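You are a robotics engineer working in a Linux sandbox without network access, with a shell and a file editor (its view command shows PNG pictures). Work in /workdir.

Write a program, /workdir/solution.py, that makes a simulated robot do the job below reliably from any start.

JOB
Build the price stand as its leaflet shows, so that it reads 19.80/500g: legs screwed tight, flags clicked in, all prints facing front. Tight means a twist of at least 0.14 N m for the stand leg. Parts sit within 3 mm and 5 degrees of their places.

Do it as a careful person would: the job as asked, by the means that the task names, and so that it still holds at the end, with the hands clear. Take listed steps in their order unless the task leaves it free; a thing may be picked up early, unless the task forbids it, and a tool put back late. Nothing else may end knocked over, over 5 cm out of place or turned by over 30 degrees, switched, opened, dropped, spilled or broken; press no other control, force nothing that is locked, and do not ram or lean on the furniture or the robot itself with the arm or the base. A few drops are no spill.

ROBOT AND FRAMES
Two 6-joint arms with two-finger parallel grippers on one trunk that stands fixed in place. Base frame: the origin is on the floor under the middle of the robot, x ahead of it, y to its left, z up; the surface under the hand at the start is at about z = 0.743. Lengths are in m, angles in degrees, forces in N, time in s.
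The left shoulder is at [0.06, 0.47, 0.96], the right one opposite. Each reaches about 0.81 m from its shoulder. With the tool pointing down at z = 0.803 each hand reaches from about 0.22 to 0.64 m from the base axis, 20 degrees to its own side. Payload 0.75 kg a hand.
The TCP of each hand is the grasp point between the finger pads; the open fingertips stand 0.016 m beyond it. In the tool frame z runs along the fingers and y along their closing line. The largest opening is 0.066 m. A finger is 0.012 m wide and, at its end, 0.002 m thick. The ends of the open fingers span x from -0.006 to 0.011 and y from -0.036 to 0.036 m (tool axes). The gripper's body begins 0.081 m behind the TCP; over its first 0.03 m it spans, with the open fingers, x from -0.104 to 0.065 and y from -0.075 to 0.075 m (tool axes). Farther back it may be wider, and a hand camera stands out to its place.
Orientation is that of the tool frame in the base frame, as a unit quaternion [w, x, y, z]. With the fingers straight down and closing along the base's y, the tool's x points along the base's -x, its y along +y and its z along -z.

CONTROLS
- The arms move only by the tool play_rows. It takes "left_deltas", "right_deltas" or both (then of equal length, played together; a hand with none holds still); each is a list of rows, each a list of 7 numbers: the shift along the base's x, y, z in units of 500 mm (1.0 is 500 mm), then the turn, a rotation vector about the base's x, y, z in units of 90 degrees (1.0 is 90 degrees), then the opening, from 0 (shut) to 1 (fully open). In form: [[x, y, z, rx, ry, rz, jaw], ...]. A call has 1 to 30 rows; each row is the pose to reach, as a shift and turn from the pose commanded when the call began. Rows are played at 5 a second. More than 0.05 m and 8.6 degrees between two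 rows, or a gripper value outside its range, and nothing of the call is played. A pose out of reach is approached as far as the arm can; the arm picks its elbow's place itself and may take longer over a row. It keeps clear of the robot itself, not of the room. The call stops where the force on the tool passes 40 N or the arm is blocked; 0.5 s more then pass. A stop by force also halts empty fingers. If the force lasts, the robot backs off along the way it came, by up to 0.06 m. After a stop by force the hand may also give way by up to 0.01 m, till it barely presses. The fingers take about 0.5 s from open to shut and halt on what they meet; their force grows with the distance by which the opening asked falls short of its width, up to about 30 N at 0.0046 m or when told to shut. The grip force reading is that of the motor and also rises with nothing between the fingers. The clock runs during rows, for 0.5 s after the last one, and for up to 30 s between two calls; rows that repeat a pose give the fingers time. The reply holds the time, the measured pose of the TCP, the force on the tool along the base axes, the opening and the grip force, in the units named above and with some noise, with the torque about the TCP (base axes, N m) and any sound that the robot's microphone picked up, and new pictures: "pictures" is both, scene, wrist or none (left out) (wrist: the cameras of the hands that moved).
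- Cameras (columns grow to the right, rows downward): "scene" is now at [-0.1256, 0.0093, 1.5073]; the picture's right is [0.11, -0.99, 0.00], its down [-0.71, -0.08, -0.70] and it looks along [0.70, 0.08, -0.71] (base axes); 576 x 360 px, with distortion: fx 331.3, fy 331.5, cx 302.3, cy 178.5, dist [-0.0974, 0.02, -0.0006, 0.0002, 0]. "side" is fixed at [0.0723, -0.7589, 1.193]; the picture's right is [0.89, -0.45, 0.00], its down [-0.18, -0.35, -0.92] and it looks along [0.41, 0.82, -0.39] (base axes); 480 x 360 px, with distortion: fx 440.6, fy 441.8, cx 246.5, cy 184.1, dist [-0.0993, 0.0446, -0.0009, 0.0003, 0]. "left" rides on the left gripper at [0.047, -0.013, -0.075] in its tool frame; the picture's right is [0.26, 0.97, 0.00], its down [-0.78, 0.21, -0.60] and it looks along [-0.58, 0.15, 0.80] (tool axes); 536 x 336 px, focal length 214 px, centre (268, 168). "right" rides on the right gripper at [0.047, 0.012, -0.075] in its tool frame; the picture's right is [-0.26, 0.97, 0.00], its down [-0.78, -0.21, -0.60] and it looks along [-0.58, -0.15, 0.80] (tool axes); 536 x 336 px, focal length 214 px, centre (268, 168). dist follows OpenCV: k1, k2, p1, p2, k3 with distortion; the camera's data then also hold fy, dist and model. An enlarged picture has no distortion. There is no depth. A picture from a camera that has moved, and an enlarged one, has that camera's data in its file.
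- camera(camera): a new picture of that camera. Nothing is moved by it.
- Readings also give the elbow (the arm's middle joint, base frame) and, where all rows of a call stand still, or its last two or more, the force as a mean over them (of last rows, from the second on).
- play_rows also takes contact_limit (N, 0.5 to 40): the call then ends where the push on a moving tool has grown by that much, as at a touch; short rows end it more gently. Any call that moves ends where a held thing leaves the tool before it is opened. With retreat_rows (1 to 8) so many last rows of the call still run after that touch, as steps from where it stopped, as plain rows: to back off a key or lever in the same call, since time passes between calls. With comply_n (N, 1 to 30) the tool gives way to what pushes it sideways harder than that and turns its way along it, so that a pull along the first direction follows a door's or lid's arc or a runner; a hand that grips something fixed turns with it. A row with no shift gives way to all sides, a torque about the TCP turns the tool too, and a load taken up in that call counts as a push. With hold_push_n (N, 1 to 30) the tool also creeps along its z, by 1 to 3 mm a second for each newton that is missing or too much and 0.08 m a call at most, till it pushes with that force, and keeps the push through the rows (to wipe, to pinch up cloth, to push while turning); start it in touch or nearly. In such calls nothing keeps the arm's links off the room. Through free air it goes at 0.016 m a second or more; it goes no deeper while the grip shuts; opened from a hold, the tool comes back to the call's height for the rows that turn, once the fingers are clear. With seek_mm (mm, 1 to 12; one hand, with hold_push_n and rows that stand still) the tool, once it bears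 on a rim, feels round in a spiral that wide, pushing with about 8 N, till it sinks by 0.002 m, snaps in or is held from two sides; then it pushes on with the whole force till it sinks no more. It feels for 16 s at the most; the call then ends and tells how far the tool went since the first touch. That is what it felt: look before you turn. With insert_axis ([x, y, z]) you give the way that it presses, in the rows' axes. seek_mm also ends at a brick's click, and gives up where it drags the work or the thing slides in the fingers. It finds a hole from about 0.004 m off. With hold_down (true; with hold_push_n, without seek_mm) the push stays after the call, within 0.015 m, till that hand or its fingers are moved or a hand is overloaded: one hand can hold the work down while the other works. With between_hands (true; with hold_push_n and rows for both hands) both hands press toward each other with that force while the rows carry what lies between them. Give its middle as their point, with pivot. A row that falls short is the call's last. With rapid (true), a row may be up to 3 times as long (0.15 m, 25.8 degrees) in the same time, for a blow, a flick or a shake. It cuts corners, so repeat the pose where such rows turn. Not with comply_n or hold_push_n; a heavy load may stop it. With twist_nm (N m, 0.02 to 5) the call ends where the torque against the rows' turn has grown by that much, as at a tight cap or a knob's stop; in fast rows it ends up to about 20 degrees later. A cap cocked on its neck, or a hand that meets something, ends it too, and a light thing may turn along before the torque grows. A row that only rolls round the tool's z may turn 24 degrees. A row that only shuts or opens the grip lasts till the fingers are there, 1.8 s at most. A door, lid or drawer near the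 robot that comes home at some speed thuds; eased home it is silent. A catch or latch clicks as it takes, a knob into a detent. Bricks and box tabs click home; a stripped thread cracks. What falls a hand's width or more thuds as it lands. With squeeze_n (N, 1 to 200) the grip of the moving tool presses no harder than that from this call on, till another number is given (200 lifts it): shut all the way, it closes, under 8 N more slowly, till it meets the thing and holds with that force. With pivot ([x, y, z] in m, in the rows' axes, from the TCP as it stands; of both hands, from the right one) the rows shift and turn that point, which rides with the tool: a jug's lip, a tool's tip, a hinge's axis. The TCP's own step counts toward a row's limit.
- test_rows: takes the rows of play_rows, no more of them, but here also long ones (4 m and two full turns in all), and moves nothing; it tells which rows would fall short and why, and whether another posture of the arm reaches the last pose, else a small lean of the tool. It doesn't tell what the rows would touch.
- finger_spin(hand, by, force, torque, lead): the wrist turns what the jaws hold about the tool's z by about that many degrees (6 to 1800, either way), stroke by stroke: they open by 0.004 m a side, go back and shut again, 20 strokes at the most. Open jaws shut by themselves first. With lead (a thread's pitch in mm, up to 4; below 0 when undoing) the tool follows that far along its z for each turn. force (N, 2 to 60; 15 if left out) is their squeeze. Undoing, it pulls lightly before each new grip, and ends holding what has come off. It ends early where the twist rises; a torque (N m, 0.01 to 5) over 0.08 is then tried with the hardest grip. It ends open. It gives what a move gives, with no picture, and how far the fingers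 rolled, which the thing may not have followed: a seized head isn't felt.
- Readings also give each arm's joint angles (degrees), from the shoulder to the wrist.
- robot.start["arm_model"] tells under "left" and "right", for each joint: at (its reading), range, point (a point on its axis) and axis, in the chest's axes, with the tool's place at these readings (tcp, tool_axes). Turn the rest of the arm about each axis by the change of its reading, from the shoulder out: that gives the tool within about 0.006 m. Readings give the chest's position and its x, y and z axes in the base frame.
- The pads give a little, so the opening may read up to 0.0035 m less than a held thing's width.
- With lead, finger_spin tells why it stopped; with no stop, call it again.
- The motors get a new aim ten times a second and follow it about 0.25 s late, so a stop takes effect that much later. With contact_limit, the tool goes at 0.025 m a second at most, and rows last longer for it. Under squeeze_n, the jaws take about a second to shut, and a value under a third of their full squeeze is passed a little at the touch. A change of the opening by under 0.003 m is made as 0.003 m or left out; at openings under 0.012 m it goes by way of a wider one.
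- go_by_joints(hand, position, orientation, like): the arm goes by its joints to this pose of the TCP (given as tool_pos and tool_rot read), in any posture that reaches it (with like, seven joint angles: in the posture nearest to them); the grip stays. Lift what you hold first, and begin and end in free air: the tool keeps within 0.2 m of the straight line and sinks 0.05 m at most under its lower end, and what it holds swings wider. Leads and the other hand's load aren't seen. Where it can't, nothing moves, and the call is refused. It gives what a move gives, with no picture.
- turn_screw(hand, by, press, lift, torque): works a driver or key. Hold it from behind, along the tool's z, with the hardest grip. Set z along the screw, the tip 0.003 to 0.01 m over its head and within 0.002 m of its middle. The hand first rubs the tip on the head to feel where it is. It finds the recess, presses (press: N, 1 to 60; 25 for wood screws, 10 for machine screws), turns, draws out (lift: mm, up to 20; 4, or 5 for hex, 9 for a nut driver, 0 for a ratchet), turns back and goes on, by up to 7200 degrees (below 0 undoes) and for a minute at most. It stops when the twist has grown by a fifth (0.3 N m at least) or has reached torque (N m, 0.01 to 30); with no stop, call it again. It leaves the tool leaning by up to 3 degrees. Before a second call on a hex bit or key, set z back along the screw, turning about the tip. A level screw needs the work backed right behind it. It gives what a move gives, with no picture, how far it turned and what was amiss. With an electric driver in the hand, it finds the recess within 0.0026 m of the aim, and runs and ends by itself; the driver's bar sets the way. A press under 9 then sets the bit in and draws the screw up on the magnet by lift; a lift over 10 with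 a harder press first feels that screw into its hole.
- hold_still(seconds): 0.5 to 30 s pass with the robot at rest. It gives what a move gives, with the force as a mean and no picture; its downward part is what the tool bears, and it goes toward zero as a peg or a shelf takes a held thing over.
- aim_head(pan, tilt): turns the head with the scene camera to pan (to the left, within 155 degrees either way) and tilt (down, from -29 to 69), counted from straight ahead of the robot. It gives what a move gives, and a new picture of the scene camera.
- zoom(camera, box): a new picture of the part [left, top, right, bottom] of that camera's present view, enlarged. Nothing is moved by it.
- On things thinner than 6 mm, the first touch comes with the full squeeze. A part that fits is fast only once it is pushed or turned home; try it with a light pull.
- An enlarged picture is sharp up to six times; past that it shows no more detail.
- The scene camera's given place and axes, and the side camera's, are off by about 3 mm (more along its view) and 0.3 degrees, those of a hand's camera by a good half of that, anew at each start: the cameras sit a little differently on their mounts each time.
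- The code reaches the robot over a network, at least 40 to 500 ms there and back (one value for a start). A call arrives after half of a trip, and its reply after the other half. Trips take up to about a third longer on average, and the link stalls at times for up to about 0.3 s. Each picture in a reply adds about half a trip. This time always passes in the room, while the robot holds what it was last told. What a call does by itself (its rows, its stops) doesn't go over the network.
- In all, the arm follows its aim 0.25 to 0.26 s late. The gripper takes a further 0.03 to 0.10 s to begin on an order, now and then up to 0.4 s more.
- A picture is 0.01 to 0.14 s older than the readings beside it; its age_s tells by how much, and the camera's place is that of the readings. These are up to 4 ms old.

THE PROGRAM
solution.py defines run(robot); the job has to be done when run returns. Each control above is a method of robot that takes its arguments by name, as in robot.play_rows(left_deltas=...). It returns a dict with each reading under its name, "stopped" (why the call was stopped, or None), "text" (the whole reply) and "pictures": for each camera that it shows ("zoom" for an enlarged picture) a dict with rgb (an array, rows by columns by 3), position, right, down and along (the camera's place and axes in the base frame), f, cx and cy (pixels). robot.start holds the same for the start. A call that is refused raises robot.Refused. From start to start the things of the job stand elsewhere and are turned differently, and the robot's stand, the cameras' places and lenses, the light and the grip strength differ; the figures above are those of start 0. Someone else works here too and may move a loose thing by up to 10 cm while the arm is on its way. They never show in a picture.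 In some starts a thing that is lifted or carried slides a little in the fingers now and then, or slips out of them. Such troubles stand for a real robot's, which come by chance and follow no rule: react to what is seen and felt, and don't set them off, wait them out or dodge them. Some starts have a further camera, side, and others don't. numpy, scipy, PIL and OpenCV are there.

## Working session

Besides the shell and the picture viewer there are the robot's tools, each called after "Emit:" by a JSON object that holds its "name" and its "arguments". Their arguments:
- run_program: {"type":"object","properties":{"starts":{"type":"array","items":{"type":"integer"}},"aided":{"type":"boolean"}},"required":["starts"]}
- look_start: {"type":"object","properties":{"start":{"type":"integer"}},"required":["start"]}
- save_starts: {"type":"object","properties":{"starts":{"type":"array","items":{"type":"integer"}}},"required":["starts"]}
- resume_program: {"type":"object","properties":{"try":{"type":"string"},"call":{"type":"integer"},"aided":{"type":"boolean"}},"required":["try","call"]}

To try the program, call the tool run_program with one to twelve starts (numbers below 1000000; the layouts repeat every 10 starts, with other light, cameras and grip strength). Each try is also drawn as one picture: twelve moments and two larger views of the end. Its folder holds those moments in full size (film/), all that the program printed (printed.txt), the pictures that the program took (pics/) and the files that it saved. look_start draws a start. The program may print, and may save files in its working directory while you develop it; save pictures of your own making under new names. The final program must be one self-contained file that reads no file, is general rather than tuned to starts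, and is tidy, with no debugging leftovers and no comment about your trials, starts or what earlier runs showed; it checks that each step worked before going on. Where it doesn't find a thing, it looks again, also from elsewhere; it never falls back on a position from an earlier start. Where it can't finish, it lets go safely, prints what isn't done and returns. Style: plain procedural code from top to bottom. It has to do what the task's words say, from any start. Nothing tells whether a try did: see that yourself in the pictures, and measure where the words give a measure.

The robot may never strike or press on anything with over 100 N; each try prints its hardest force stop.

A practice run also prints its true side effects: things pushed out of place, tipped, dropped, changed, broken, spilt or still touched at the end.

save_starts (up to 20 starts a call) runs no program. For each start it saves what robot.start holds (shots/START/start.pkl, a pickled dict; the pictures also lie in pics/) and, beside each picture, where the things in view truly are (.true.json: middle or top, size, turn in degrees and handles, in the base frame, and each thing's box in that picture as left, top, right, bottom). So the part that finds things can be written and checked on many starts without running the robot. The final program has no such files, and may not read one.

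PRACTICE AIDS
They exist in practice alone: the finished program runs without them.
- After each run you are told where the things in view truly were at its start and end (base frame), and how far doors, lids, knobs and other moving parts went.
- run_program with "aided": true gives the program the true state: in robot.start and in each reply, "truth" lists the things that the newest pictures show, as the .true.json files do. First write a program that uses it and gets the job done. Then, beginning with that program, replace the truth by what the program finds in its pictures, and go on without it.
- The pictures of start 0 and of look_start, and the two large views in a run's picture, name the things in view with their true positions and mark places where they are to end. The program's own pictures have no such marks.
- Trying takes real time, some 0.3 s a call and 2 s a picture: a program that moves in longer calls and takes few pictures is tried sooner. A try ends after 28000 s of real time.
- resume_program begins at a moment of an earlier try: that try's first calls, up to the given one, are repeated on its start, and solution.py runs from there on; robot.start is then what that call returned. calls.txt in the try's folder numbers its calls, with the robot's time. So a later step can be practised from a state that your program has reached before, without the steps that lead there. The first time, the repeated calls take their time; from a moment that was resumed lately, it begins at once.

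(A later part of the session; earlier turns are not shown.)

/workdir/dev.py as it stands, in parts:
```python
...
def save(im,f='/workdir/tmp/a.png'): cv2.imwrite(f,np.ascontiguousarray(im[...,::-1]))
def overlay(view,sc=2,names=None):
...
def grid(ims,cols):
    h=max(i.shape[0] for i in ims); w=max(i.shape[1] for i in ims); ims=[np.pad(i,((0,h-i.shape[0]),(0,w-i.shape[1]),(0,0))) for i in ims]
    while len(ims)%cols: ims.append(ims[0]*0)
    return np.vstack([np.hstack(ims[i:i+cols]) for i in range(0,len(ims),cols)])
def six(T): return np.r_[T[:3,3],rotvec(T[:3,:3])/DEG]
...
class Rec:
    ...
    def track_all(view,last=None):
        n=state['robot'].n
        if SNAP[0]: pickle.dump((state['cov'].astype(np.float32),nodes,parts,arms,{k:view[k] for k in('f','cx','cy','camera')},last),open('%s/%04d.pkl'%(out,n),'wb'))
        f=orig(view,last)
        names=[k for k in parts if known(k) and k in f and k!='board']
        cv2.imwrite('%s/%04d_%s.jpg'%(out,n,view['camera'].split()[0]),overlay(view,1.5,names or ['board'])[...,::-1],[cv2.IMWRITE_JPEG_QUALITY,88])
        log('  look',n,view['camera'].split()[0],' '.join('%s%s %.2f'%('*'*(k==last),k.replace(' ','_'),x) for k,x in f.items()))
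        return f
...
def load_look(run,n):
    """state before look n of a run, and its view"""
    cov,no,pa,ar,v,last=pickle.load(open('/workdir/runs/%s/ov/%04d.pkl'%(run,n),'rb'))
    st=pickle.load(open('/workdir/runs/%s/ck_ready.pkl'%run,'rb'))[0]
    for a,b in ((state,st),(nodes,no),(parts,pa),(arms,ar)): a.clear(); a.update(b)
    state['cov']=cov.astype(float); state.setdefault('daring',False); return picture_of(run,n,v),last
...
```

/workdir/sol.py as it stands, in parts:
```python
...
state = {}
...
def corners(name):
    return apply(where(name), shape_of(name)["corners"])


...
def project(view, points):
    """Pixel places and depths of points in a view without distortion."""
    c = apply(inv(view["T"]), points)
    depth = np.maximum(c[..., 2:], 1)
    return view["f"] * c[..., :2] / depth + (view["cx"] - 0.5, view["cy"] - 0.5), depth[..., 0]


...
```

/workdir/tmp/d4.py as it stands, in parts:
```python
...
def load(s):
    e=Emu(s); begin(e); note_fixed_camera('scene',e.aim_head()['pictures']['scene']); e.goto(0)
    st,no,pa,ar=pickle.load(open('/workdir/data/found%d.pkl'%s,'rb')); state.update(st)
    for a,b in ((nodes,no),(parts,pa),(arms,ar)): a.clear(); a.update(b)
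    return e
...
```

```bash
cd /workdir && cat src/p1.py; cat dev.py
```

```text
"""Builds the price stand of the leaflet so that it reads 19.80/500g.

Lengths are in mm. Poses are 4 x 4 matrices in the frame of the work board: its origin is the
middle of the board's top, x points away from the robot, y to the left and z up.
"""
import cv2
import numpy as np
from scipy.optimize import linear_sum_assignment
from scipy.spatial.transform import Rotation

DEG = np.pi / 180
EX, EY, EZ = np.eye(3)
HANDS = ("left", "right")
OTHER = {"left": "right", "right": "left"}
SIDE = {"left": 1, "right": -1}
rng = np.random.default_rng(0)


# ---------------------------------------------------------------------------- poses

def unit(v):
    return v / np.maximum(np.linalg.norm(v, axis=-1, keepdims=True), 1e-12)


def rot(v):
    v = np.array(v, float)
    return Rotation.from_rotvec(v.reshape(-1, 3)).as_matrix().reshape(v.shape[:-1] + (3, 3))


def rotvec(R):
    return Rotation.from_matrix(R.reshape(-1, 3, 3)).as_rotvec().reshape(R.shape[:-2] + (3,))


def pose(p=(0, 0, 0), R=np.eye(3)):
    p = np.asarray(p, float)
    T = np.zeros(np.broadcast_shapes(p.shape[:-1], R.shape[:-2]) + (4, 4))
    T[..., :3, :3], T[..., :3, 3], T[..., 3, 3] = R, p, 1
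    return T


def turn(axis, angle):
    return pose(R=rot(np.multiply.outer(angle, axis)))


def up(height):
    return pose(np.multiply.outer(height, EZ))


def inv(T):
    R = np.swapaxes(T[..., :3, :3], -1, -2)
    return pose(-(R @ T[..., :3, 3:])[..., 0], R)


def apply(T, points):
    points = np.asarray(points, float)
    shift = T[..., :3, 3] if points.ndim == 1 else T[..., None, :3, 3]
    return points @ np.swapaxes(T[..., :3, :3], -1, -2) + shift


def twist(d, centre=np.zeros(3)):
    """The motion that turns by d[3:] about the centre and shifts by d[:3]."""
    d = np.asarray(d, float)
    return pose(centre + d[..., :3], rot(d[..., 3:])) @ pose(-centre)


def between(A, B, centre):
    """The shift of the centre and the turn that take pose A to pose B."""
    M = B @ inv(A)
    return np.concatenate([apply(M, centre) - centre, rotvec(M[..., :3, :3])], -1)


def adjoint(T):
    R = T[:3, :3]
    return np.block([[R, np.cross(T[:3, 3], R.T).T], [np.zeros((3, 3)), R]])


def angle(R):
    return np.arccos(np.clip((np.trace(R[..., :3, :3], axis1=-2, axis2=-1) - 1) / 2, -1, 1))


# ---------------------------------------------------------------------------- shapes
# An edge sample is a row of point, tangent and the normals of the two faces that meet there.
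# A box is (x0, x1, y0, y1, z0, z1). A lathe is (x, y, [(radius, z), ...]) from the bottom up.

def line(a, b, n1, n2):
    a, b = np.array(a, float), np.array(b, float)
    length = np.linalg.norm(b - a)
    count = max(1, round(length - 1.5))
    part = (0.75 + (np.arange(count) + 0.5) / count * (length - 1.5)) / length
    return np.c_[a + part[:, None] * (b - a), np.tile(np.r_[unit(b - a), n1, n2], (count, 1))]


def arc(centre, radius, start, end, n1, n2):
    """Each normal is given by its outward and its upward part."""
    count = max(2, int(radius * (end - start)))
    a = start + (np.arange(count) + 0.5) / count * (end - start)
    out = np.c_[np.cos(a), np.sin(a), 0 * a]
    return np.c_[centre + radius * out, np.cross(EZ, out),
                 n1[0] * out + n1[1] * EZ, n2[0] * out + n2[1] * EZ]


def rim(x0, x1, y0, y1, z, radius=0, face=1, hole=False):
    r, top = radius, face * EZ
    edges = [line((x, y0 + r, z), (x, y1 - r, z), top, top if hole else s * EX)
             for x, s in ((x0, -1), (x1, 1))]
    edges += [line((x0 + r, y, z), (x1 - r, y, z), top, top if hole else s * EY)
              for y, s in ((y0, -1), (y1, 1))]
    corners = ((x1 - r, y1 - r), (x0 + r, y1 - r), (x0 + r, y0 + r), (x1 - r, y0 + r))
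    if radius > 2:
        edges += [arc(c + (z,), r, k * np.pi / 2, (k + 1) * np.pi / 2, (0, face), (1, 0))
                  for k, c in enumerate(corners)]
    return np.vstack(edges)


def block(x0, x1, y0, y1, z0, z1, radius=0):
    edges = [rim(x0, x1, y0, y1, z1, radius), rim(x0, x1, y0, y1, z0, radius, -1)]
    if radius == 0:
        edges += [line((x, y, z0), (x, y, z1), s * EX, t * EY)
                  for x, s in ((x0, -1), (x1, 1)) for y, t in ((y0, -1), (y1, 1))]
    return np.vstack(edges)


def plate(outline, half):
    """The edges of both faces of an upright plate with this outline in y and z."""
    edges = []
    for a, b in zip(outline, np.roll(outline, -1, 0)):
        out = unit(np.array([0, b[1] - a[1], a[0] - b[0]]))
        edges += [line((s * half, *a), (s * half, *b), s * EX, out) for s in (-1, 1)]
    return np.vstack(edges)


def make_shape(edges, boxes, lathes=(), colour=None):
    """Boxes hold the whole part, for collisions; cores lie inside it and hide its own edges."""
    edges, boxes = list(edges), [np.array(b, float) for b in boxes]
    cores = [b + np.tile([0.8, -0.8], 3) for b in boxes]
    for x, y, profile in lathes:
        profile = np.array(profile, float)
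        steps = np.diff(np.r_[[(0, profile[0, 1])], profile, [(0, profile[-1, 1])]], axis=0)
        normals = unit(steps[:, ::-1] * (1, -1))
        for (r, z), n1, n2 in zip(profile, normals, normals[1:]):
            bend = n1[0] * n2[1] - n1[1] * n2[0]
            if bend < 0:
                n1 = n2 = (1, 0)
            if abs(bend) > 0.3:
                edges.append(arc((x, y, z), r, 0, 2 * np.pi, n1, n2))
        for (r0, z0), (r1, z1) in zip(profile, profile[1:]):
            if z1 > z0:
                r, c = max(r0, r1), 0.7 * min(r0, r1)
                boxes.append(np.array([x - r, x + r, y - r, y + r, z0, z1]))
                cores.append(np.array([x - c, x + c, y - c, y + c, z0, z1 - 0.5]))
    boxes = np.array(boxes)
    low, high = boxes[:, ::2].min(0), boxes[:, 1::2].max(0)
    corners = np.array([(x, y, z) for x in (low[0], high[0]) for y in (low[1], high[1])
                        for z in (low[2], high[2])])
    return dict(edges=np.vstack(edges), boxes=boxes, cores=np.array(cores), lathes=lathes,
                colour=colour, corners=corners, centre=(low + high) / 2,
                radius=float(np.linalg.norm(high - low) / 2))


def limbs(lathes, eye):
    """The outlines of turned parts as they are seen from the eye."""
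    edges = [np.zeros((0, 12))]
    for x, y, profile in lathes:
        bearing, distance = np.arctan2(eye[1] - y, eye[0] - x), np.hypot(eye[0] - x, eye[1] - y)
        for (r0, z0), (r1, z1) in zip(profile, profile[1:]):
            if r0 == r1 and distance > 2 * r0:
                for a in bearing + np.array([-1, 1]) * np.arccos(r0 / distance):
                    out = np.array([np.cos(a), np.sin(a), 0])
                    foot = (x, y, 0) + r0 * out
                    edges.append(line(foot + z0 * EZ, foot + z1 * EZ, unit(eye - foot), out))
    return np.vstack(edges)


MAT_TOP, TABLE_TOP = -8.0, -11.0
FOOT_TOP, STUD_TOP, STUD_Y = 12.0, 24.0, 80.0
LEG_SHOULDER, LEG_TOP = 50.0, 63.0
RAIL_TOP, POCKET_DEPTH, SLOT_DEPTH, PIN_LENGTH = 34.0, 14.2, 14.2, 12.0
POCKET_X, SLOT_X, HOLE_Y = -9.0, 11.0, 136.0
POCKETS = {"yuan": (102, 30), "one": (68, 30), "nine": (34, 30), "point": (7, 16),
           "eight": (-20, 30), "zero": (-54, 30), "weight": (-95, 44)}
RACK_SLOTS = [(x, y) for x in range(-116, 117, 58) for y in (-225, 225)]


def board_shape():
    fixtures = [((-135, 136, y - 29, y + 29, 0, 11.8), 2) for y in (-225.4, 225.4)]
    fixtures += [((-140, -110, y - 15, y + 15, 0, 16), 4) for y in (-60, 60)]
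    fixtures += [((129.5, 150.5, -105, 105, 0, 17.8), 3)]
    edges = [rim(-160, 160, -260, 260, 0, 12), rim(-170, 230, -290, 290, MAT_TOP, 16)]
    edges += [block(*box, radius) for box, radius in fixtures]
    edges += [rim(x - 6, x + 6, y - 16, y + 16, 11.8, hole=True) for x, y in RACK_SLOTS]
    slabs = [(-160, 160, -260, 260, -40, 0), (-170, 230, -290, 290, -40, MAT_TOP)]
    return make_shape(edges, slabs + [box for box, _ in fixtures])


def foot_shape():
    stud = [(4, FOOT_TOP), (4, STUD_TOP - 1), (3, STUD_TOP)]
    return make_shape([block(-42.5, 42.5, -110, 110, 0, 11.4, 15)],
                      [(-42.5, 42.5, -100, 100, 0, FOOT_TOP), (-33, 33, -110, 110, 0, FOOT_TOP)],
                      [(0, y, stud) for y in (-STUD_Y, STUD_Y)], "dark")


def leg_shape():
    profile = [(14, 0), (14, 16), (9, 20), (9, LEG_SHOULDER), (5, LEG_SHOULDER),
               (5, LEG_TOP - 2), (3.5, LEG_TOP)]
    return make_shape([], [], [(0, 0, profile)], "steel")


def rail_shape():
    box = (-19, 19, -150, 150, 0, RAIL_TOP)
    edges = [block(*box, 2), rim(SLOT_X - 3.1, SLOT_X + 3.1, -95.7, 95.7, RAIL_TOP, hole=True)]
    edges += [rim(POCKET_X - 5.7, POCKET_X + 5.7, y - w / 2 - 0.4, y + w / 2 + 0.4, RAIL_TOP,
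                  hole=True) for y, w in POCKETS.values()]
    edges += [arc((0, y, RAIL_TOP), 4.76, 0, 2 * np.pi, (0, 1), (0, 1)) for y in (-HOLE_Y, HOLE_Y)]
    return make_shape(edges, [box], colour="dark")


def tile_shape(width):
    box = (-5, 5, -width / 2, width / 2, -28, 28)
    return make_shape([block(*box)], [box], colour="yellow")


def card_shape():
    """The card with both sides of the thin gold line that runs round its print."""
    box, edges = (-2.5, 2.5, -95, 95, 0, 125), []
    for d in (-0.6, 0.6):
        edges += [line((-2.5, -90, z + d), (-2.5, 90, z + d), -EX, -EX) for z in (63, 122)]
        edges += [line((-2.5, y + d, 65), (-2.5, y + d, 120), -EX, -EX) for y in (-92, 92)]
    return make_shape([block(*box)] + edges, [box], colour="red")


def flag_shape(radii, colour):
    a = np.arange(len(radii)) * 2 * np.pi / len(radii)
    outline = np.c_[np.cos(a), np.sin(a)] * np.array(radii)[:, None] + (0, 112)
    r = max(radii)
    head = [(-2.5, 2.5, -r * w, r * w, 112 - r * h, 112 + r * h)
            for w, h in ((1, 0.45), (0.8, 0.8), (0.45, 1))]
    stem = [(3.5, -PIN_LENGTH), (4.5, 1.5 - PIN_LENGTH), (4.5, 0), (7, 0), (7, 42), (3, 46),
            (3, 112 - r)]
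    shape = make_shape([plate(outline, 2.5)], head, [(0, 0, stem)], colour)
    shape["cores"][:3] = (-1.7, 1.7, -15, 15, 97, 127)
    return shape


SHAPES = {
    "board": board_shape(), "foot": foot_shape(), "leg": leg_shape(), "rail": rail_shape(),
    "star": flag_shape([31, 23] * 12, "orange"), "round": flag_shape([28] * 40, "green"),
    "card": card_shape(), **{f"tile{width}": tile_shape(width) for width in (16, 30, 44)},
}
# The rest of the workplace: table, leaflets, the tray side, and the bin with its walls and sign.
SURROUNDINGS = np.array([(-215, 600, -900, 900, -80, TABLE_TOP), (420, 600, -900, 900, -40, 900),
                         (255, 600, -275, 900, -40, 330), (250, 600, -900, -510, -40, 330),
                         (-150, 600, 345, 900, -40, 60), (-165, 55, 320, 900, -40, 9),
                         (-150, 160, -900, -322, -40, 7), (-135, 5, -900, -345, -40, 86),
                         (59, 69, -900, -331, -40, 48), (100, 108, -900, -329, -40, 100),
                         (137, 149, -900, -376, -40, 166), (-200, 600, -900, -590, -40, 90)], float)
# The robot's own deck with the margin that the arms keep from it, in the base frame.
DECK = np.array([(-300, 184, -630, 630, 600, 845)], float)


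# ---------------------------------------------------------------------------- the arms

CHAIN = (((0, 0, 0), EZ), ((0, 0, 0), EY), ((59.55, 0, 300), EY), ((0, 0, 300), EZ),
         ((0, 0, 0), EY), ((0, 0, 0), EZ))
HAND_LENGTH, FULL_OPENING = 199.7, 66.0
FINGERTIP = np.array([2.25, 0, 16])
JOINT_RANGE = np.radians([(-170, 170), (-100, 66), (14, 170), (-150, 150), (10, 121), (-170, 170)])


def shoulder(hand):
    return np.array([60, 470 * SIDE[hand], 960.0])


def joint_signs(hand):
    return np.array([-SIDE[hand], 1, 1, -SIDE[hand], 1, -SIDE[hand]])


def links(hand, q):
    """The frames of the six links and of the tool, in the robot's base frame."""
    q = q * joint_signs(hand)
    frames = [pose(shoulder(hand))]
    for j, (shift, axis) in enumerate(CHAIN):
        frames.append(frames[-1] @ pose(shift, rot(np.multiply.outer(q[..., j], axis))))
    return frames[1:] + [frames[-1] @ up(HAND_LENGTH)]


def jacobian(hand, frames):
    axes = np.array([T[:3, :3] @ axis for T, (_, axis) in zip(frames, CHAIN)])
    axes *= joint_signs(hand)[:, None]
    return np.c_[np.cross([T[:3, 3] for T in frames[:6]], axes), axes].T


def joints_for(hand, T):
    """The joint angles for tool poses in the base frame; nan where the wrist is out of reach."""
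    wrist = T[..., :3, 3] - HAND_LENGTH * T[..., :3, 2] - shoulder(hand)
    out, height = np.hypot(wrist[..., 0], wrist[..., 1]), wrist[..., 2]
    upper, crank = np.hypot(59.55, 300), np.arctan2(59.55, 300)
    cosine = (out ** 2 + height ** 2 - upper ** 2 - 300 ** 2) / (600 * upper)
    bend = np.arccos(np.clip(cosine, -1, 1))
    waist = np.arctan2(wrist[..., 1], wrist[..., 0])
    lift = np.arctan2(out, height) - np.arctan2(300 * np.sin(bend), upper + 300 * np.cos(bend))
    M = inv(turn(EZ, waist) @ turn(EY, lift + bend)) @ T
    q = np.stack([waist, lift - crank, bend + crank, np.arctan2(M[..., 1, 2], M[..., 0, 2]),
                  np.arccos(np.clip(M[..., 2, 2], -1, 1)),
                  np.arctan2(M[..., 2, 1], -M[..., 2, 0])], -1)
    return np.where(np.abs(cosine)[..., None] < 1, q * joint_signs(hand), np.nan)


def joint_room(q):
    """How far the joints stay inside their working range; negative if they do not."""
    room = np.minimum(q - JOINT_RANGE[:, 0], JOINT_RANGE[:, 1] - q).min(-1)
    return np.nan_to_num(room, nan=-1)


def joint_torques(hand, frames, forces):
    """The torques (N m) from forces, each given as the last joint before it, point and force."""
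    J = jacobian(hand, frames)
    return sum((np.arange(6) <= last) * (np.r_[force, np.cross(point, force)] @ J)
               for last, point, force in forces) / 1000


def weight_torques(hand, frames):
    top, elbow, wrist = (T[:3, 3] for T in frames[1:4])
    return joint_torques(hand, frames, [(1, (top + elbow) / 2, -7.84 * EZ),
                                        (2, (elbow + wrist) / 2, -7.35 * EZ),
                                        (5, apply(frames[5], (-8, 0, 85)), -7.35 * EZ)])


def finger_balls():
    """Balls (x, y, z, radius) that fill one finger; y counts outward from its grip."""
    levels = (16.3, 0, -31, -47, -75)
    spans = ((-2.5, -8.3, -19.2, -28, -20), (7, 10.7, 17, 26, 20),
             (0.5, 2, 5.3, 6.3, 7.5), (3, 11, 24, 27, 27))
    balls = []
    for z in (14.9, 11.7, 7.5, 2.5, -4, -11, -19, -28, -38, -50, -64):
        x0, x1, y0, y1 = (np.interp(-z, np.negative(levels), span) for span in spans)
        r = (y1 - y0) / 2
        for x in np.linspace(x0 + r, x1 - r, int((x1 - x0) / (2.2 * r)) + 1):
            balls.append((x, y0 + r, z, r))
    return np.array(balls)


FINGER_BALLS = finger_balls()
PALM_BALLS = np.array([(x, y, -85.5, 15) for x in (-8, 5) for y in np.linspace(-63, 63, 8)]
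                      + [(x, y, z, 15) for x, z in ((-97, -111), (-78, -119)) for y in (-11, 11)]
                      + [(-28, 0, -92, 16), (-15, 0, -115, 32), (-53, 0, -125, 20),
                         (0, 0, -150, 37), (0, 0, -195, 42)], float)


def hand_balls(hand, opening):
    finger = FINGER_BALLS + (0, opening / 2, 0, 0)
    camera = [(52, -12 * SIDE[hand], -81, 19), (30, -6 * SIDE[hand], -86, 12)]
    return np.vstack([finger, finger * (1, -1, 1, 1), PALM_BALLS, camera])


def arm_balls(frames, balls):
    """The middles and radii of the balls on the tool and of those along the arm."""
    top, elbow, wrist = (T[..., None, :3, 3] for T in frames[1:4])
    along = np.linspace(0, 1, 7)[:-1, None]
    middles = [apply(frames[6], balls[:, :3]), elbow + along * (wrist - elbow),
               top + along * (elbow - top)]
    return np.concatenate(middles, -2), np.r_[balls[:, 3], [48] * 6, [55] * 6]
"""dev helpers: truth, drawing"""
import re, sys, json, glob, pickle, time
sys.path.insert(0,'/workdir')
import numpy as np, cv2
import sol
from sol import *
np.set_printoptions(precision=2,suppress=True,linewidth=200)
NAMES={'tile rail':('rail','rail'),'yuan tile':('yuan','tile30'),'number one tile':('one','tile30'),'number nine tile':('nine','tile30'),'point tile':('point','tile16'),
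 'number eight tile':('eight','tile30'),'number zero tile':('zero','tile30'),'weight tile':('weight','tile44'),'red name card':('card','card'),'orange star flag':('star','star'),
 'green round flag':('round','round'),'number five tile':('five','tile30'),'number three tile':('three','tile30'),'number seven tile':('seven','tile30'),'stand foot':('foot','foot')}
def truth_things(s):
    seen={}
    for f in glob.glob(f'/workdir/shots/{s%10}/pics/*.true.json')+glob.glob(f'/workdir/shots/{s%10+10}/pics/*.true.json'):
        for t in json.load(open(f))['things']:
            n=t['name']
            if n=='stand leg': n='leg L' if t['centre'][1]>[x for x in (-0.01,-0.01,0.04,-0.01,0.09,-0.11,-0.01,-0.04,0.09,0.09)][s%10] else 'leg R'
            seen[n]=t
    return seen
def truth_board(s):
    c=truth_things(s)['red name card']['centre']; return np.array([c[0]*1000-140,c[1]*1000,751])
def truth_parts(s):
    """approximate poses in board frame (lying/leaning orientation only approximate)"""
    th=truth_things(s); o=truth_board(s); out={}
    for n,t in th.items():
        if n not in NAMES and not n.startswith('leg'): continue
        name,kind=NAMES.get(n,(n,'leg')); c=np.array(t['centre'])*1000-o
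        R=turn(EZ,(t['yaw']+90)*DEG)
        if t['tilt']>5: R=R@turn(EY,t['tilt']*DEG)
        out[name]=(kind,pose(c)@R@pose(-SHAPES[kind]['centre']))
    for name,kind,T in (('foot','foot',pose((-25,0,0))),('seven','tile30',pose((116,225,29))),('three','tile30',pose((-58,225,29))),('five','tile30',pose((-116,-225,29)))):
        out.setdefault(name,(kind,T))
    return out
def save(im,f='/workdir/tmp/a.png'): cv2.imwrite(f,np.ascontiguousarray(im[...,::-1]))
def overlay(view,sc=2,names=None):
    im=cv2.resize((255*(view['rgb']/255.)**0.7).astype(np.uint8),None,fx=sc,fy=sc,interpolation=cv2.INTER_CUBIC)
    for n in names or parts:
        e=seen_edges(view,printed_shape(n),where(n),solids([n]),most=900)
        if len(e)<3: continue
        px,nr,_=edge_lines(view,e,np.zeros(3)); r,st=nearest_edges(view,px,nr,1.2)
        for p,a in zip(px,r):
            x,y=((p+0.5)*sc).astype(int); im[max(y-1,0):y+1,max(x-1,0):x+1]=(0,255,0) if abs(a)<1.2 else (255,0,255)
    return im
def grid(ims,cols):
    h=max(i.shape[0] for i in ims); w=max(i.shape[1] for i in ims); ims=[np.pad(i,((0,h-i.shape[0]),(0,w-i.shape[1]),(0,0))) for i in ims]
    while len(ims)%cols: ims.append(ims[0]*0)
    return np.vstack([np.hstack(ims[i:i+cols]) for i in range(0,len(ims),cols)])
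def six(T): return np.r_[T[:3,3],rotvec(T[:3,:3])/DEG]
def sd(name,other='board',centre=None): return np.sqrt(np.diag(doubt(name,other,middle(name) if centre is None else centre)))/LOOSE
class Fake:
    def __init__(s,start): s.start=start
def setup_truth(s,start=None,robot=None,spread=1.0):
    start=start or pickle.load(open(f'/workdir/shots/{s}/start.pkl','rb')); begin(robot or Fake(start))
    nodes['base']['T']=pose(-truth_board(s)); loosen('base',np.array([3,3,2,.05*DEG,.05*DEG,.5*DEG]),np.eye(4))
    for n,(k,T) in truth_parts(s).items(): put_part(n,k,T,LOOSE*spread)
class Rec:
    """records all calls"""
    def __init__(s,robot): s.robot=robot; s.start=robot.start; s.Refused=robot.Refused; s.log=[]; s.n=0
    def __getattr__(s,name):
        def call(**kw):
            s.n+=1
            r=getattr(s.robot,name)(**kw)
            for l in r.get('text','').split('\n'):
                if l and not re.match(r'(left_|right_|clock|chest|head pan|(left|right) joints allow)',l) and name not in('zoom','camera','aim_head'): log('   TEXT',s.n,l[:200])
            return r
        return call
    def dump(s): pickle.dump((s.start,s.log),open('log.pkl','wb'))
VIEWS=[]; SNAP=[True]
def hook_views(out='ov'):
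    import os; os.makedirs(out,exist_ok=True); orig=sol.track_all
    def track_all(view,last=None):
        n=state['robot'].n
        if SNAP[0]: pickle.dump((state['cov'].astype(np.float32),nodes,parts,arms,{k:view[k] for k in('f','cx','cy','camera')},last),open('%s/%04d.pkl'%(out,n),'wb'))
        f=orig(view,last)
        names=[k for k in parts if known(k) and k in f and k!='board']
        cv2.imwrite('%s/%04d_%s.jpg'%(out,n,view['camera'].split()[0]),overlay(view,1.5,names or ['board'])[...,::-1],[cv2.IMWRITE_JPEG_QUALITY,88])
        log('  look',n,view['camera'].split()[0],' '.join('%s%s %.2f'%('*'*(k==last),k.replace(' ','_'),x) for k,x in f.items()))
        return f
    sol.track_all=track_all
def log(*a):
    with open('log.txt','a') as f: print(*a,file=f)
def fmt(x):
    if isinstance(x,np.ndarray) and x.shape==(4,4): return str(six(x).round(1))
    if isinstance(x,dict): return '{%s}'%' '.join('%s=%s'%(k,fmt(v)) for k,v in x.items() if k in('hand','tool','width','cost','final','target','kind','rest','mark'))
    if isinstance(x,(list,tuple)): return '[%s]'%' '.join(map(fmt,x[:4]))
    if isinstance(x,np.ndarray): return str(x.round(2)) if x.size<8 else '..'
    return '%.2f'%x if isinstance(x,float) else str(x)
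DEPTH=[0]
def trace(*names):
    for fn in names:
        def wrap(*a,_f=getattr(sol,fn),_n=fn,**k):
            t=time.process_time(); log('#'*(DEPTH[0]+1),state['robot'].n,'t=%.0f'%state['reply']['clock'],_n,*[fmt(x) for x in a if not(isinstance(x,dict) and 'rgb' in x)]); DEPTH[0]+=1
            try: r=_f(*a,**k)
            finally: DEPTH[0]-=1
            if _n not in('lose','adopt'): log('#'*(DEPTH[0]+1),state['robot'].n,_n,'->',fmt(r),'cpu %.0f'%(time.process_time()-t))
            return r
        setattr(sol,fn,wrap)
def hook_moves():
    sol.print=lambda *a: log('>>',state['robot'].n,*map(fmt,a))
    orig=sol.follow
    def follow(hand,postures,*a,**k):
        r=orig(hand,postures,*a,**k); T=links(hand,postures[-1])[6]; A=links(hand,arms[hand]['q'])[6]; n=arms[hand]['held']; r0=r; r='' if r else 'STOPPED'
        log('  move',state['robot'].n,hand,len(postures),'miss',between(T,A,T[:3,3])[:3].round(1),'open %.1f'%arms[hand]['opening'],(fmt(where(n))+' inhand '+fmt(nodes[n]['T'])) if n in parts else '','trim',arms[hand]['trim'][:3].round(1),r)
        return r0
    sol.follow=follow
def dump_parts():
    for n in parts:
        if n!='board': log('   part',n,nodes[n]['parent'],fmt(nodes[n]['T']),'LOST'*parts[n]['lost'],list(TILES)[ROWS[parts[n]['kind']][parts[n]['prints'][ROWS[parts[n]['kind']]].max(1).argmax()]] if n.startswith('tile') else '')
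def progress(item,done):
    log('PROGRESS',item,done,state['reply']['clock']); dump_parts(); checkpoint(item)
def hooks():
    hook_views(); hook_moves(); trace('survey','lose','adopt','plan','grip','put','let_go','wind','put_back','straighten_card','card_lean','click_flags','set_aside','clear_way','fit')
    orig=sol.travel
    def travel(*a,**k):
        r=orig(*a,**k)
        if not r: log('  TRAVEL FAILED',*map(fmt,a))
        return r
    sol.travel=travel
def checkpoint(tag):
    st={k:v for k,v in state.items() if k not in('robot','progress')}; n=state['robot'].n
    pickle.dump((st,nodes,parts,arms,n),open('ck_%s.pkl'%tag.replace(' ',''),'wb')); log('CHECKPOINT',tag,n)
def restore(robot,f):
    st,no,pa,ar,n=pickle.load(open('/workdir/runs/'+f,'rb')); rec=Rec(robot); rec.n=n
    for a,b in ((state,st),(nodes,no),(parts,pa),(arms,ar)): a.clear(); a.update(b)
    state.setdefault('daring',False); state['robot']=rec; state['progress']=progress; return rec
def start_no():
    import os; return int(os.getcwd().split('start')[-1].split('_')[0])

def load_look(run,n):
    """state before look n of a run, and its view"""
    cov,no,pa,ar,v,last=pickle.load(open('/workdir/runs/%s/ov/%04d.pkl'%(run,n),'rb'))
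    st=pickle.load(open('/workdir/runs/%s/ck_ready.pkl'%run,'rb'))[0]
    for a,b in ((state,st),(nodes,no),(parts,pa),(arms,ar)): a.clear(); a.update(b)
    state['cov']=cov.astype(float); state.setdefault('daring',False); return picture_of(run,n,v),last
def picture_of(run,n,v):
    best=None
    for f in glob.glob('/workdir/runs/%s/pics/*_zoom.json'%run):
        k=int(f.split('/')[-1].split('_')[0])
        if n<=k<n+150:
            j=json.load(open(f))
            if abs(j['f']-v['f'])+abs(j['cx']-v['cx'])+abs(j['cy']-v['cy'])<0.3 and (best is None or k<best[0]): best=(k,f)
    return make_view(v['camera'],dict(v,rgb=cv2.imread(best[1][:-4]+'png')[...,::-1].copy()))
```

```bash
cd /workdir && cat > tmp/g1.py <<'E'
from dev import *
run='026_start136'
for n in (748,749,753,756,759,763,767,770,774,779,784,785,787):
    try:
        cov,no,pa,ar,v,last=pickle.load(open('/workdir/runs/%s/ov/%04d.pkl'%(run,n),'rb'))
        print(n,v['camera'],six(no['star']['T']).round(1))
    except Exception as e: print(n,e)
ims=[]
for n in (753,756,763,779,784,785):
    view,last=load_look(run,n)
    im=overlay(view,3,['star'])
    p,_=project(view,corners('star')); lo=np.maximum(p.min(0)*3-40,0).astype(int); hi=(p.max(0)*3+40).astype(int)
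    ims.append(im[lo[1]:hi[1],lo[0]:hi[0]])
save(grid(ims,6))
E
./py tmp/g1.py
```

```text
748 scene [ -0. 136.  36.  -0.   0.  -0.]
749 left camera [  0.2 136.1  35.7  -0.1   0.9  -0.9]
753 scene [  0.1 136.1  36.8   0.    0.4  -0.3]
756 scene [ -1.  135.8  37.    1.4  -5.4   7.4]
759 scene [ -1.  136.   37.1   1.2  -5.5   5.7]
763 scene [ -1.  136.   37.2   1.2  -5.5   5.6]
767 scene [ -1.  136.   37.2   1.2  -5.5   5.6]
770 scene [ -1.  136.   37.2   1.2  -5.5   5.6]
774 scene [ -1.  136.   37.2   1.2  -5.5   5.6]
779 scene [ -1.  136.   37.2   1.2  -5.4   5.5]
784 scene [ -1.  136.   37.2   1.2  -5.4   5.5]
785 left camera [  0.1 136.3  37.2   0.3   0.2   0.3]
787 scene [  0.2 136.3  37.    0.3   0.4  -0.1]
```

View /workdir/tmp/a.png

```text
read_image /workdir/tmp/a.png failed: ret.returncode=1, ret.stderr=b'convert: the picture is 10020x866 pixels; each side may be at most 4096\n'
```

```bash
cd /workdir && cat > tmp/g1.py <<'E'
from dev import *
run='026_start136'
ims=[]
for n in (748,753,756,763,779,784,785):
    view,last=load_look(run,n)
    im=overlay(view,3,['star'])
    p,_=project(view,corners('star')); lo=np.maximum(p.min(0)*3-40,0).astype(int); hi=(p.max(0)*3+40).astype(int)
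    ims.append(im[lo[1]:hi[1],lo[0]:hi[0]][:800,:450])
    print(n,ims[-1].shape)
save(grid(ims,7))
E
./py tmp/g1.py
```

```text
748 (560, 393, 3)
753 (221, 275, 3)
756 (222, 274, 3)
763 (302, 261, 3)
779 (511, 450, 3)
784 (514, 382, 3)
785 (800, 450, 3)
```

View /workdir/tmp/a.png

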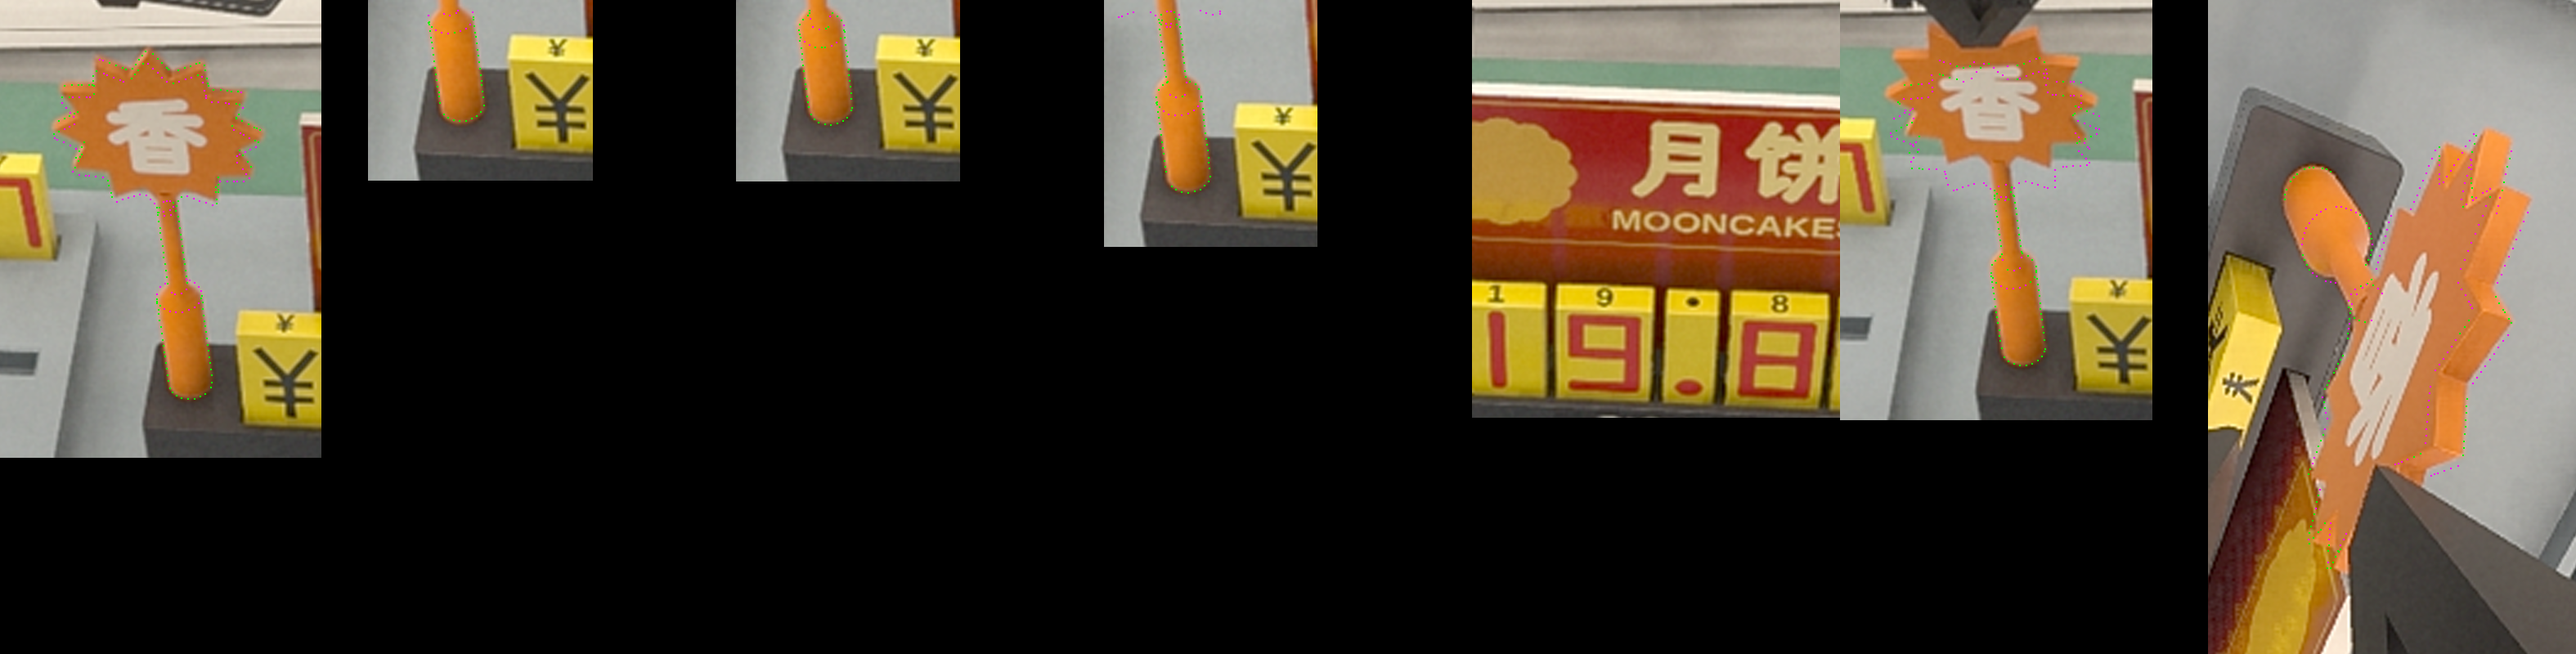

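```bash
cd /workdir && awk '/PROGRESS round/{f=1} f' runs/026_start130/log.txt | grep -v "^   part [tlf]" | cut -c1-200 | head -120
```

```text
PROGRESS round True 1421.7
   part card rail [12.1 -0.  19.7 -0.1 -0.6 -0. ]  
   part star rail [ -0.9 136.2  36.3   0.9  -4.7   7.2]  
   part round rail [   0.1 -136.1   35.6    0.1    0.8    0.2]  
   part rail foot [-0.2  0.1 62.2  0.  -0.4 -0.1]  
CHECKPOINT round 890
# 890 t=1422 click_flags
## 890 t=1422 grip star {hand=left tool=[-35.5 131.4 227.  116.9 132.8   6.5] width=5}
  move 891 right 14 miss [ 0.7 -0.7  0.2] open 13.7  trim [0. 0. 0.] 
  move 892 left 13 miss [-1.1  0.2 -1. ] open 13.7  trim [0. 0. 0.] 
  look 894 scene board 0.88 rail 0.83 foot 1.00 card 0.86 leg_0 1.00 leg_1 0.94 tile44 0.79 tile30_0 0.89 tile30_1 0.95 tile30_3 0.92 tile30_4 0.94 tile30_5 0.93 tile30_6 0.97 tile30_7 0.93 tile16 0.9
  look 895 left board 0.96 rail 0.88 foot 0.99 card 0.95 tile30_0 0.94 tile30_6 0.97 *star 0.64
  move 896 left 6 miss [ 2.7  3.1 10.4] open 14.1  trim [ 0.8 -0.   0.8] 
  look 897 scene board 0.82 rail 0.71 foot 1.00 card 0.79 leg_0 0.98 leg_1 0.96 tile44 0.75 tile30_0 0.88 tile30_1 0.95 tile30_3 0.99 tile30_4 0.97 tile30_5 0.99 tile30_6 0.90 tile30_7 1.00 tile16 0.9
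  look 898 left board 0.94 rail 0.71 foot 0.65 card 0.78 tile30_0 0.91 tile30_6 0.80 *star 0.51
  move 899 left 4 miss [ 8.9  7.2 23.9] open 14.1  trim [-1.  -1.4 -3.3] 
  look 900 scene board 0.85 rail 0.36 foot 1.00 card 0.35 leg_0 0.98 leg_1 0.96 tile44 0.38 tile30_0 0.89 tile30_1 0.89 tile30_3 0.51 tile30_4 0.18 tile30_5 0.52 tile30_6 0.43 tile30_7 0.41 tile16 0.4
  look 901 left board 0.99 rail 0.65 foot 0.77 card 0.51 tile30_0 0.83 tile30_6 0.72 *star 0.69
  move 902 left 2 miss [ 9.9  8.7 31.3] open 13.7  trim [-4.  -4.2 -4.9] 
  look 903 scene board 0.82 rail 0.72 foot 0.82 card 0.42 leg_0 0.97 leg_1 0.96 tile44 0.52 tile30_0 0.89 tile30_1 0.93 tile30_3 0.47 tile30_4 0.27 tile30_5 0.52 tile30_6 0.39 tile30_7 0.39 tile16 0.5
  look 904 left board 0.99 rail 0.51 foot 0.68 card 0.68 tile30_6 0.34 *star 0.47
   TEXT 906 heard: snap
### 906 t=1448 lose star
  move 907 left 8 miss [ 0.4 -0.5  0.5] open 17.9  trim [-5.2 -5.3 -5.6] 
## 907 grip -> False cpu 3
# 907 click_flags -> False cpu 3
PROGRESS click False 1451.3
   part card rail [12.2  0.  22.4 -0.4  5.1  0.2]  
   part star rail [  1.6 138.2  30.3  -5.3  10.   -6.4] LOST 
   part round rail [   0.1 -136.1   35.6    0.1    0.8    0.2]  
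   part rail foot [-0.2  0.1 62.2  0.  -0.4 -0.1]  
CHECKPOINT click 907
# 907 t=1451 card_lean
  look 908 scene board 0.78 rail 0.34 foot 0.99 round 0.21 leg_0 0.97 leg_1 0.95 tile44 0.26 tile30_0 0.75 tile30_3 0.57 tile30_4 0.67 tile30_5 0.51 tile30_6 0.85 tile30_7 0.28 tile16 0.39 *card 0.28
# 908 card_lean -> 0.00 cpu 1
  move 909 left 13 miss [ 0.6 -0.6  0.1] open 17.9  trim [0. 0. 0.] 
  look 911 scene board 0.78 rail 0.32 foot 0.95 round 0.22 leg_0 0.95 leg_1 0.96 tile44 0.38 tile30_0 0.80 tile30_3 0.51 tile30_4 0.60 tile30_5 0.50 tile30_6 0.86 tile30_7 0.31 tile16 0.33 *card 0.31
# 911 t=1456 lose card
  look 912 scene board 0.65 rail 0.34 leg_1 0.94 tile30_0 0.85 tile30_1 0.94 tile30_3 0.51 tile30_4 0.69 tile30_5 0.42 tile30_6 0.94 tile16 0.35
  look 913 scene board 0.71 rail 0.33 leg_0 0.97 tile44 0.33 tile30_3 0.54 tile30_5 0.56 tile30_7 0.32 tile16 0.40 *round 0.22
# 913 t=1456 lose round
  look 914 scene board 0.60 rail 0.33 foot 0.99 leg_0 0.96 leg_1 0.94 tile44 0.29 tile30_0 0.80 tile30_3 0.53 tile30_4 0.59 tile30_5 0.55 tile30_6 0.95 tile30_7 0.29 *tile16 0.33
# 914 t=1456 lose tile16
  look 915 scene board 0.69 rail 0.33 foot 1.00 leg_0 0.96 leg_1 0.96 tile30_2 0.91 tile30_3 0.52 tile30_4 0.53 tile30_5 0.58 tile30_7 0.26 *tile44 0.34
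# 915 t=1456 lose tile44
  look 916 scene board 0.64 rail 0.34 foot 0.99 leg_0 0.95 leg_1 0.97 tile30_4 0.38 tile30_5 0.54 tile30_6 0.96 tile30_7 0.26 *tile30_3 0.53
  look 917 scene board 0.66 rail 0.31 foot 0.99 leg_0 0.97 leg_1 0.97 tile30_0 0.84 tile30_1 0.93 tile30_3 0.56 tile30_5 0.59 tile30_6 0.96 tile30_7 0.31 *tile30_4 0.48
# 917 t=1456 lose tile30 4
  look 918 scene board 0.61 rail 0.30 foot 0.99 leg_0 0.97 leg_1 0.92 tile30_0 0.86 tile30_1 0.98 tile30_3 0.57 tile30_6 0.97 tile30_7 0.32 *tile30_5 0.56
  look 919 scene board 0.66 rail 0.34 foot 0.99 leg_0 0.96 leg_1 0.94 tile30_0 0.83 tile30_1 0.93 tile30_3 0.56 tile30_5 0.60 tile30_7 0.30 *tile30_6 0.96
  look 920 scene board 0.67 rail 0.29 foot 1.00 leg_0 0.95 leg_1 0.95 tile30_2 0.87 tile30_3 0.57 tile30_5 0.60 tile30_6 0.97 *tile30_7 0.29
# 920 t=1456 lose tile30 7
PROGRESS straight True 1456.4
   part card rail [11.  -0.  19.8  0.   0.   0. ] LOST 
   part star rail [  1.6 138.3  30.3  -5.4  10.   -6.5] LOST 
   part round rail [   0.1 -136.1   35.6    0.1    0.8    0.2] LOST 
   part rail foot [-0.2  0.1 62.2  0.  -0.4 -0.1]  
CHECKPOINT straight 920
# 920 t=1456 fit yuan
## 920 t=1456 survey
  look 923 scene board 0.89 rail 0.41 foot 0.99 leg_0 0.93 leg_1 0.91 tile30_0 0.85 tile30_1 0.84 tile30_2 0.86 tile30_3 0.66 tile30_5 0.72 tile30_6 0.98
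### 928 t=1456 adopt {kind=star rest=rail mark=1.73}
### 931 t=1456 adopt {kind=tile44 rest=lying mark=1.75}
### 932 t=1456 adopt {kind=tile30 rest=lying mark=1.71}
### 933 t=1456 adopt {kind=tile30 rest=lying mark=1.38}
### 934 t=1456 adopt {kind=tile16 rest=lying mark=1.31}
  move 935 left 8 miss [-1.6 -1.7  1. ] open 0.0  trim [0. 0. 0.] 
  look 936 left board 0.92 rail 0.44 foot 0.99 star 0.37 tile30_1 0.98 tile30_4 0.45 tile30_6 0.30 tile30_7 0.53 tile16 0.60
  move 937 left 8 miss [ 1.5 -0.1  1. ] open 0.0  trim [0. 0. 0.] 
  move 938 right 10 miss [ 0.6  0.7 -0.6] open 0.0  trim [0. 0. 0.] 
  look 939 right board 0.97 rail 0.34 foot 0.80 tile30_2 0.96 tile30_7 0.06 tile16 0.21
  move 941 right 10 miss [ 0.1 -0.1 -1.8] open 0.0  trim [0. 0. 0.] 
  move 942 left 21 miss [-0.8 -0.4  1. ] open 0.0  trim [0. 0. 0.] 
  look 943 left board 0.96 rail 0.32 foot 0.92 tile30_7 0.14 tile16 0.12
  move 944 left 21 miss [1.7 1.  0.8] open 0.0  trim [0. 0. 0.] 
  move 945 right 20 miss [ 0.5  1.  -0.7] open 0.0  trim [0. 0. 0.] 
  look 946 right board 0.83 rail 0.52 foot 1.00 leg_1 0.98 tile44 0.23 tile30_0 0.94 tile30_4 0.58
  move 947 right 20 miss [-1.2  0.6 -1.3] open 0.0  trim [0. 0. 0.] 
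  move 948 left 12 miss [-0.4 -0.5  2.1] open 0.0  trim [0. 0. 0.] 
  look 949 left board 0.71 rail 0.28 foot 0.61 star 0.61 leg_0 0.97 tile30_3 0.00 tile30_4 0.00 tile30_5 0.00 tile30_6 0.38 tile30_7 0.07 tile16 0.03
  move 951 left 17 miss [-0.4 -0.7  1.1] open 0.0  trim [0. 0. 0.] 
  look 952 left board 0.72 rail 0.37 foot 0.61 tile44 0.22 tile30_3 0.65 tile30_4 0.33 tile30_5 0.56 tile30_6 0.56
  move 954 left 12 miss [-2.1  0.4 -0. ] open 0.0  trim [0. 0. 0.] 
  look 955 left board 0.86 rail 0.74 foot 1.00 tile44 0.02 tile30_0 1.00 tile30_1 0.76
  move 956 left 20 miss [0.6 0.  0.9] open 0.0  trim [0. 0. 0.] 
  move 957 right 9 miss [-1.2  0.2  2.4] open 0.0  trim [0. 0. 0.] 
  look 958 right board 0.88
## 958 survey -> None cpu 26
## 958 t=1558 plan tile30 6 [-32.4 102.1 109.9   0.   -0.4  -0.1]
## 958 plan -> {hand=left tool=[-34.3 105.7 144.1  -3.9 152.6   0.6] width=30.00 cost=1.73 target=[-32.4 102.1 109.9   0.   -0.4  -0.1] final=True} cpu 0
>> 958 yuan tile30 6 take left True 1.73
## 958 t=1558 grip tile30 6 {hand=left tool=[-34.3 105.7 144.1  -3.9 152.6   0.6] width=30.00 cost=1.73 target=[-32.4 102.1 109.9   0.   -0.4  -0.1] final=True} <function carry_out.<locals>.<lambda> a
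  move 959 right 9 miss [ 2.2 -1.5  0.4] open 0.0  trim [0. 0. 0.] 
  move 960 left 12 miss [-0.4 -1.  -0.3] open 39.1  trim [0. 0. 0.] 
  look 962 scene board 0.71 rail 0.35 foot 0.95 leg_0 0.95 leg_1 0.95 tile30_3 0.56 tile30_5 0.57 *tile16 0.78
  look 963 scene board 0.75 rail 0.34 foot 0.99 leg_0 0.95 leg_1 0.95 tile30_1 0.95 tile30_3 0.55 tile30_5 0.70
  look 964 left board 0.62 rail 0.24 star 0.37 tile44 0.30 tile30_4 0.39 tile30_5 0.36 *tile30_6 0.68
  move 965 left 5 miss [ 0.4  0.1 -0.6] open 39.1  trim [0.3 0.4 0.2] 
  look 966 scene board 0.71 rail 0.38 foot 0.99 leg_0 0.97 leg_1 0.95 tile30_1 0.95 tile30_3 0.55 tile30_5 0.66
  look 967 left board 0.72 rail 0.22 star 1.00 tile44 0.23 tile30_4 0.08 tile30_5 0.26 *tile30_6 0.60
  move 968 left 3 miss [ 3.  -1.  10.6] open 38.4  trim [-0.3  0.1  0.3] 
  look 969 scene board 0.73 rail 0.37 foot 0.99 leg_0 0.95 leg_1 0.95 tile30_1 0.94 tile30_3 0.36 tile30_5 0.72
  look 970 left board 0.71 rail 0.20 star 0.90 tile44 0.16 tile30_4 0.13 tile30_5 0.29 *tile30_6 0.64
  move 971 left 1 miss [ 4.6 -1.6 14. ] open 38.4  trim [-1.4  0.5 -3.5] 
  look 972 scene board 0.74 rail 0.36 foot 0.99 leg_0 0.95 leg_1 0.96 tile30_1 0.95 tile30_3 0.38 tile30_5 0.71
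  look 973 left board 0.68 rail 0.22 star 0.92 tile44 0.09 tile30_4 0.13 tile30_5 0.35 *tile30_6 0.63
## 974 grip -> True cpu 2
  move 975 left 6 miss [-0.4 -0.  -1. ] open 28.9 [-33.9 103.6 144.5  -1.1   3.3   2.6] inhand [  17.2   -0.    35.8   -0.  -150.     0. ] trim [-1.4  0.5 -3.5] 
  look 976 scene board 0.72 rail 0.36 foot 1.00 star 0.78 leg_0 0.97 leg_1 0.96 tile30_0 0.77 tile30_1 0.96 tile30_3 0.62 tile30_5 0.71
  look 977 left board 0.61 rail 0.22 star 0.39 tile44 0.40 tile30_0 0.97 tile30_4 0.20 tile30_5 0.34 *tile30_6 0.93
## 977 t=1582 plan tile30 6 [-32.4 102.  109.9   0.   -0.4  -0.1]
## 977 plan -> {hand=left tool=[-34.6 104.6 184.3  -3.9 153.2  -0.4] width=30.00 cost=3.44 target=[-32.4 102.  109.9   0.   -0.4  -0.1] final=True} cpu 0
>> 977 yuan tile30 6 held left True 3.44
## 977 t=1582 put tile30 6 rail [ -9.  102.   47.8   0.    0.    0. ] 14.20
  move 978 left 1 miss [ 0.8 -0.5  0.4] open 28.9 [-31.8 101.6 144.6  -0.   -0.4   0.1] inhand [  14.8    0.6   38.8    1.7 -147.7    2.1] trim [0. 0. 0.] 
  look 980 scene board 0.72 rail 0.33 foot 0.99 star 0.91 leg_0 0.98 leg_1 0.94 tile30_1 0.95 tile30_3 0.60 tile30_5 0.64
  look 981 left board 0.63 rail 0.24 star 0.37 tile44 0.02 tile30_0 0.97 tile30_4 0.11 tile30_5 0.38 *tile30_6 0.95
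  move 982 left 4 miss [ 1.2 -0.4  1. ] open 28.9 [-31.8 101.8 127.9  -0.2  -0.4   0.1] inhand [  14.6    0.7   39.5    1.8 -147.4    2. ] trim [-0.5  0.3 -0.3] 
  look 983 scene board 0.69 rail 0.31 foot 0.99 leg_0 1.00 leg_1 0.94 tile30_1 0.99 tile30_3 0.61 tile30_5 0.67
  look 984 left board 0.71 rail 0.22 star 0.35 tile44 0.02 tile30_0 0.96 tile30_4 0.16 tile30_5 0.30 *tile30_6 0.95
```

```bash
cd /workdir && cat > tmp/g1.py <<'E'
from dev import *
run='026_start136'
ims=[]
for n,nm in ((713,'star'),(714,'star'),(731,'star'),(753,'round'),(754,'round')):
    view,last=load_look(run,n)
    state['robot']=None
    track_all(view,last)
    im=overlay(view,3,[nm])
    p,_=project(view,corners(nm)); lo=np.maximum(p.min(0)*3-20,0).astype(int); hi=(p.max(0)*3+20).astype(int)
    ims.append(im[lo[1]:hi[1],lo[0]:hi[0]][:1000,:600])
    print(n,ims[-1].shape)
save(grid(ims,5))
E
./py tmp/g1.py
```

```text
713 (452, 313, 3)
714 (809, 356, 3)
731 (938, 416, 3)
753 (440, 326, 3)
754 (764, 334, 3)
```

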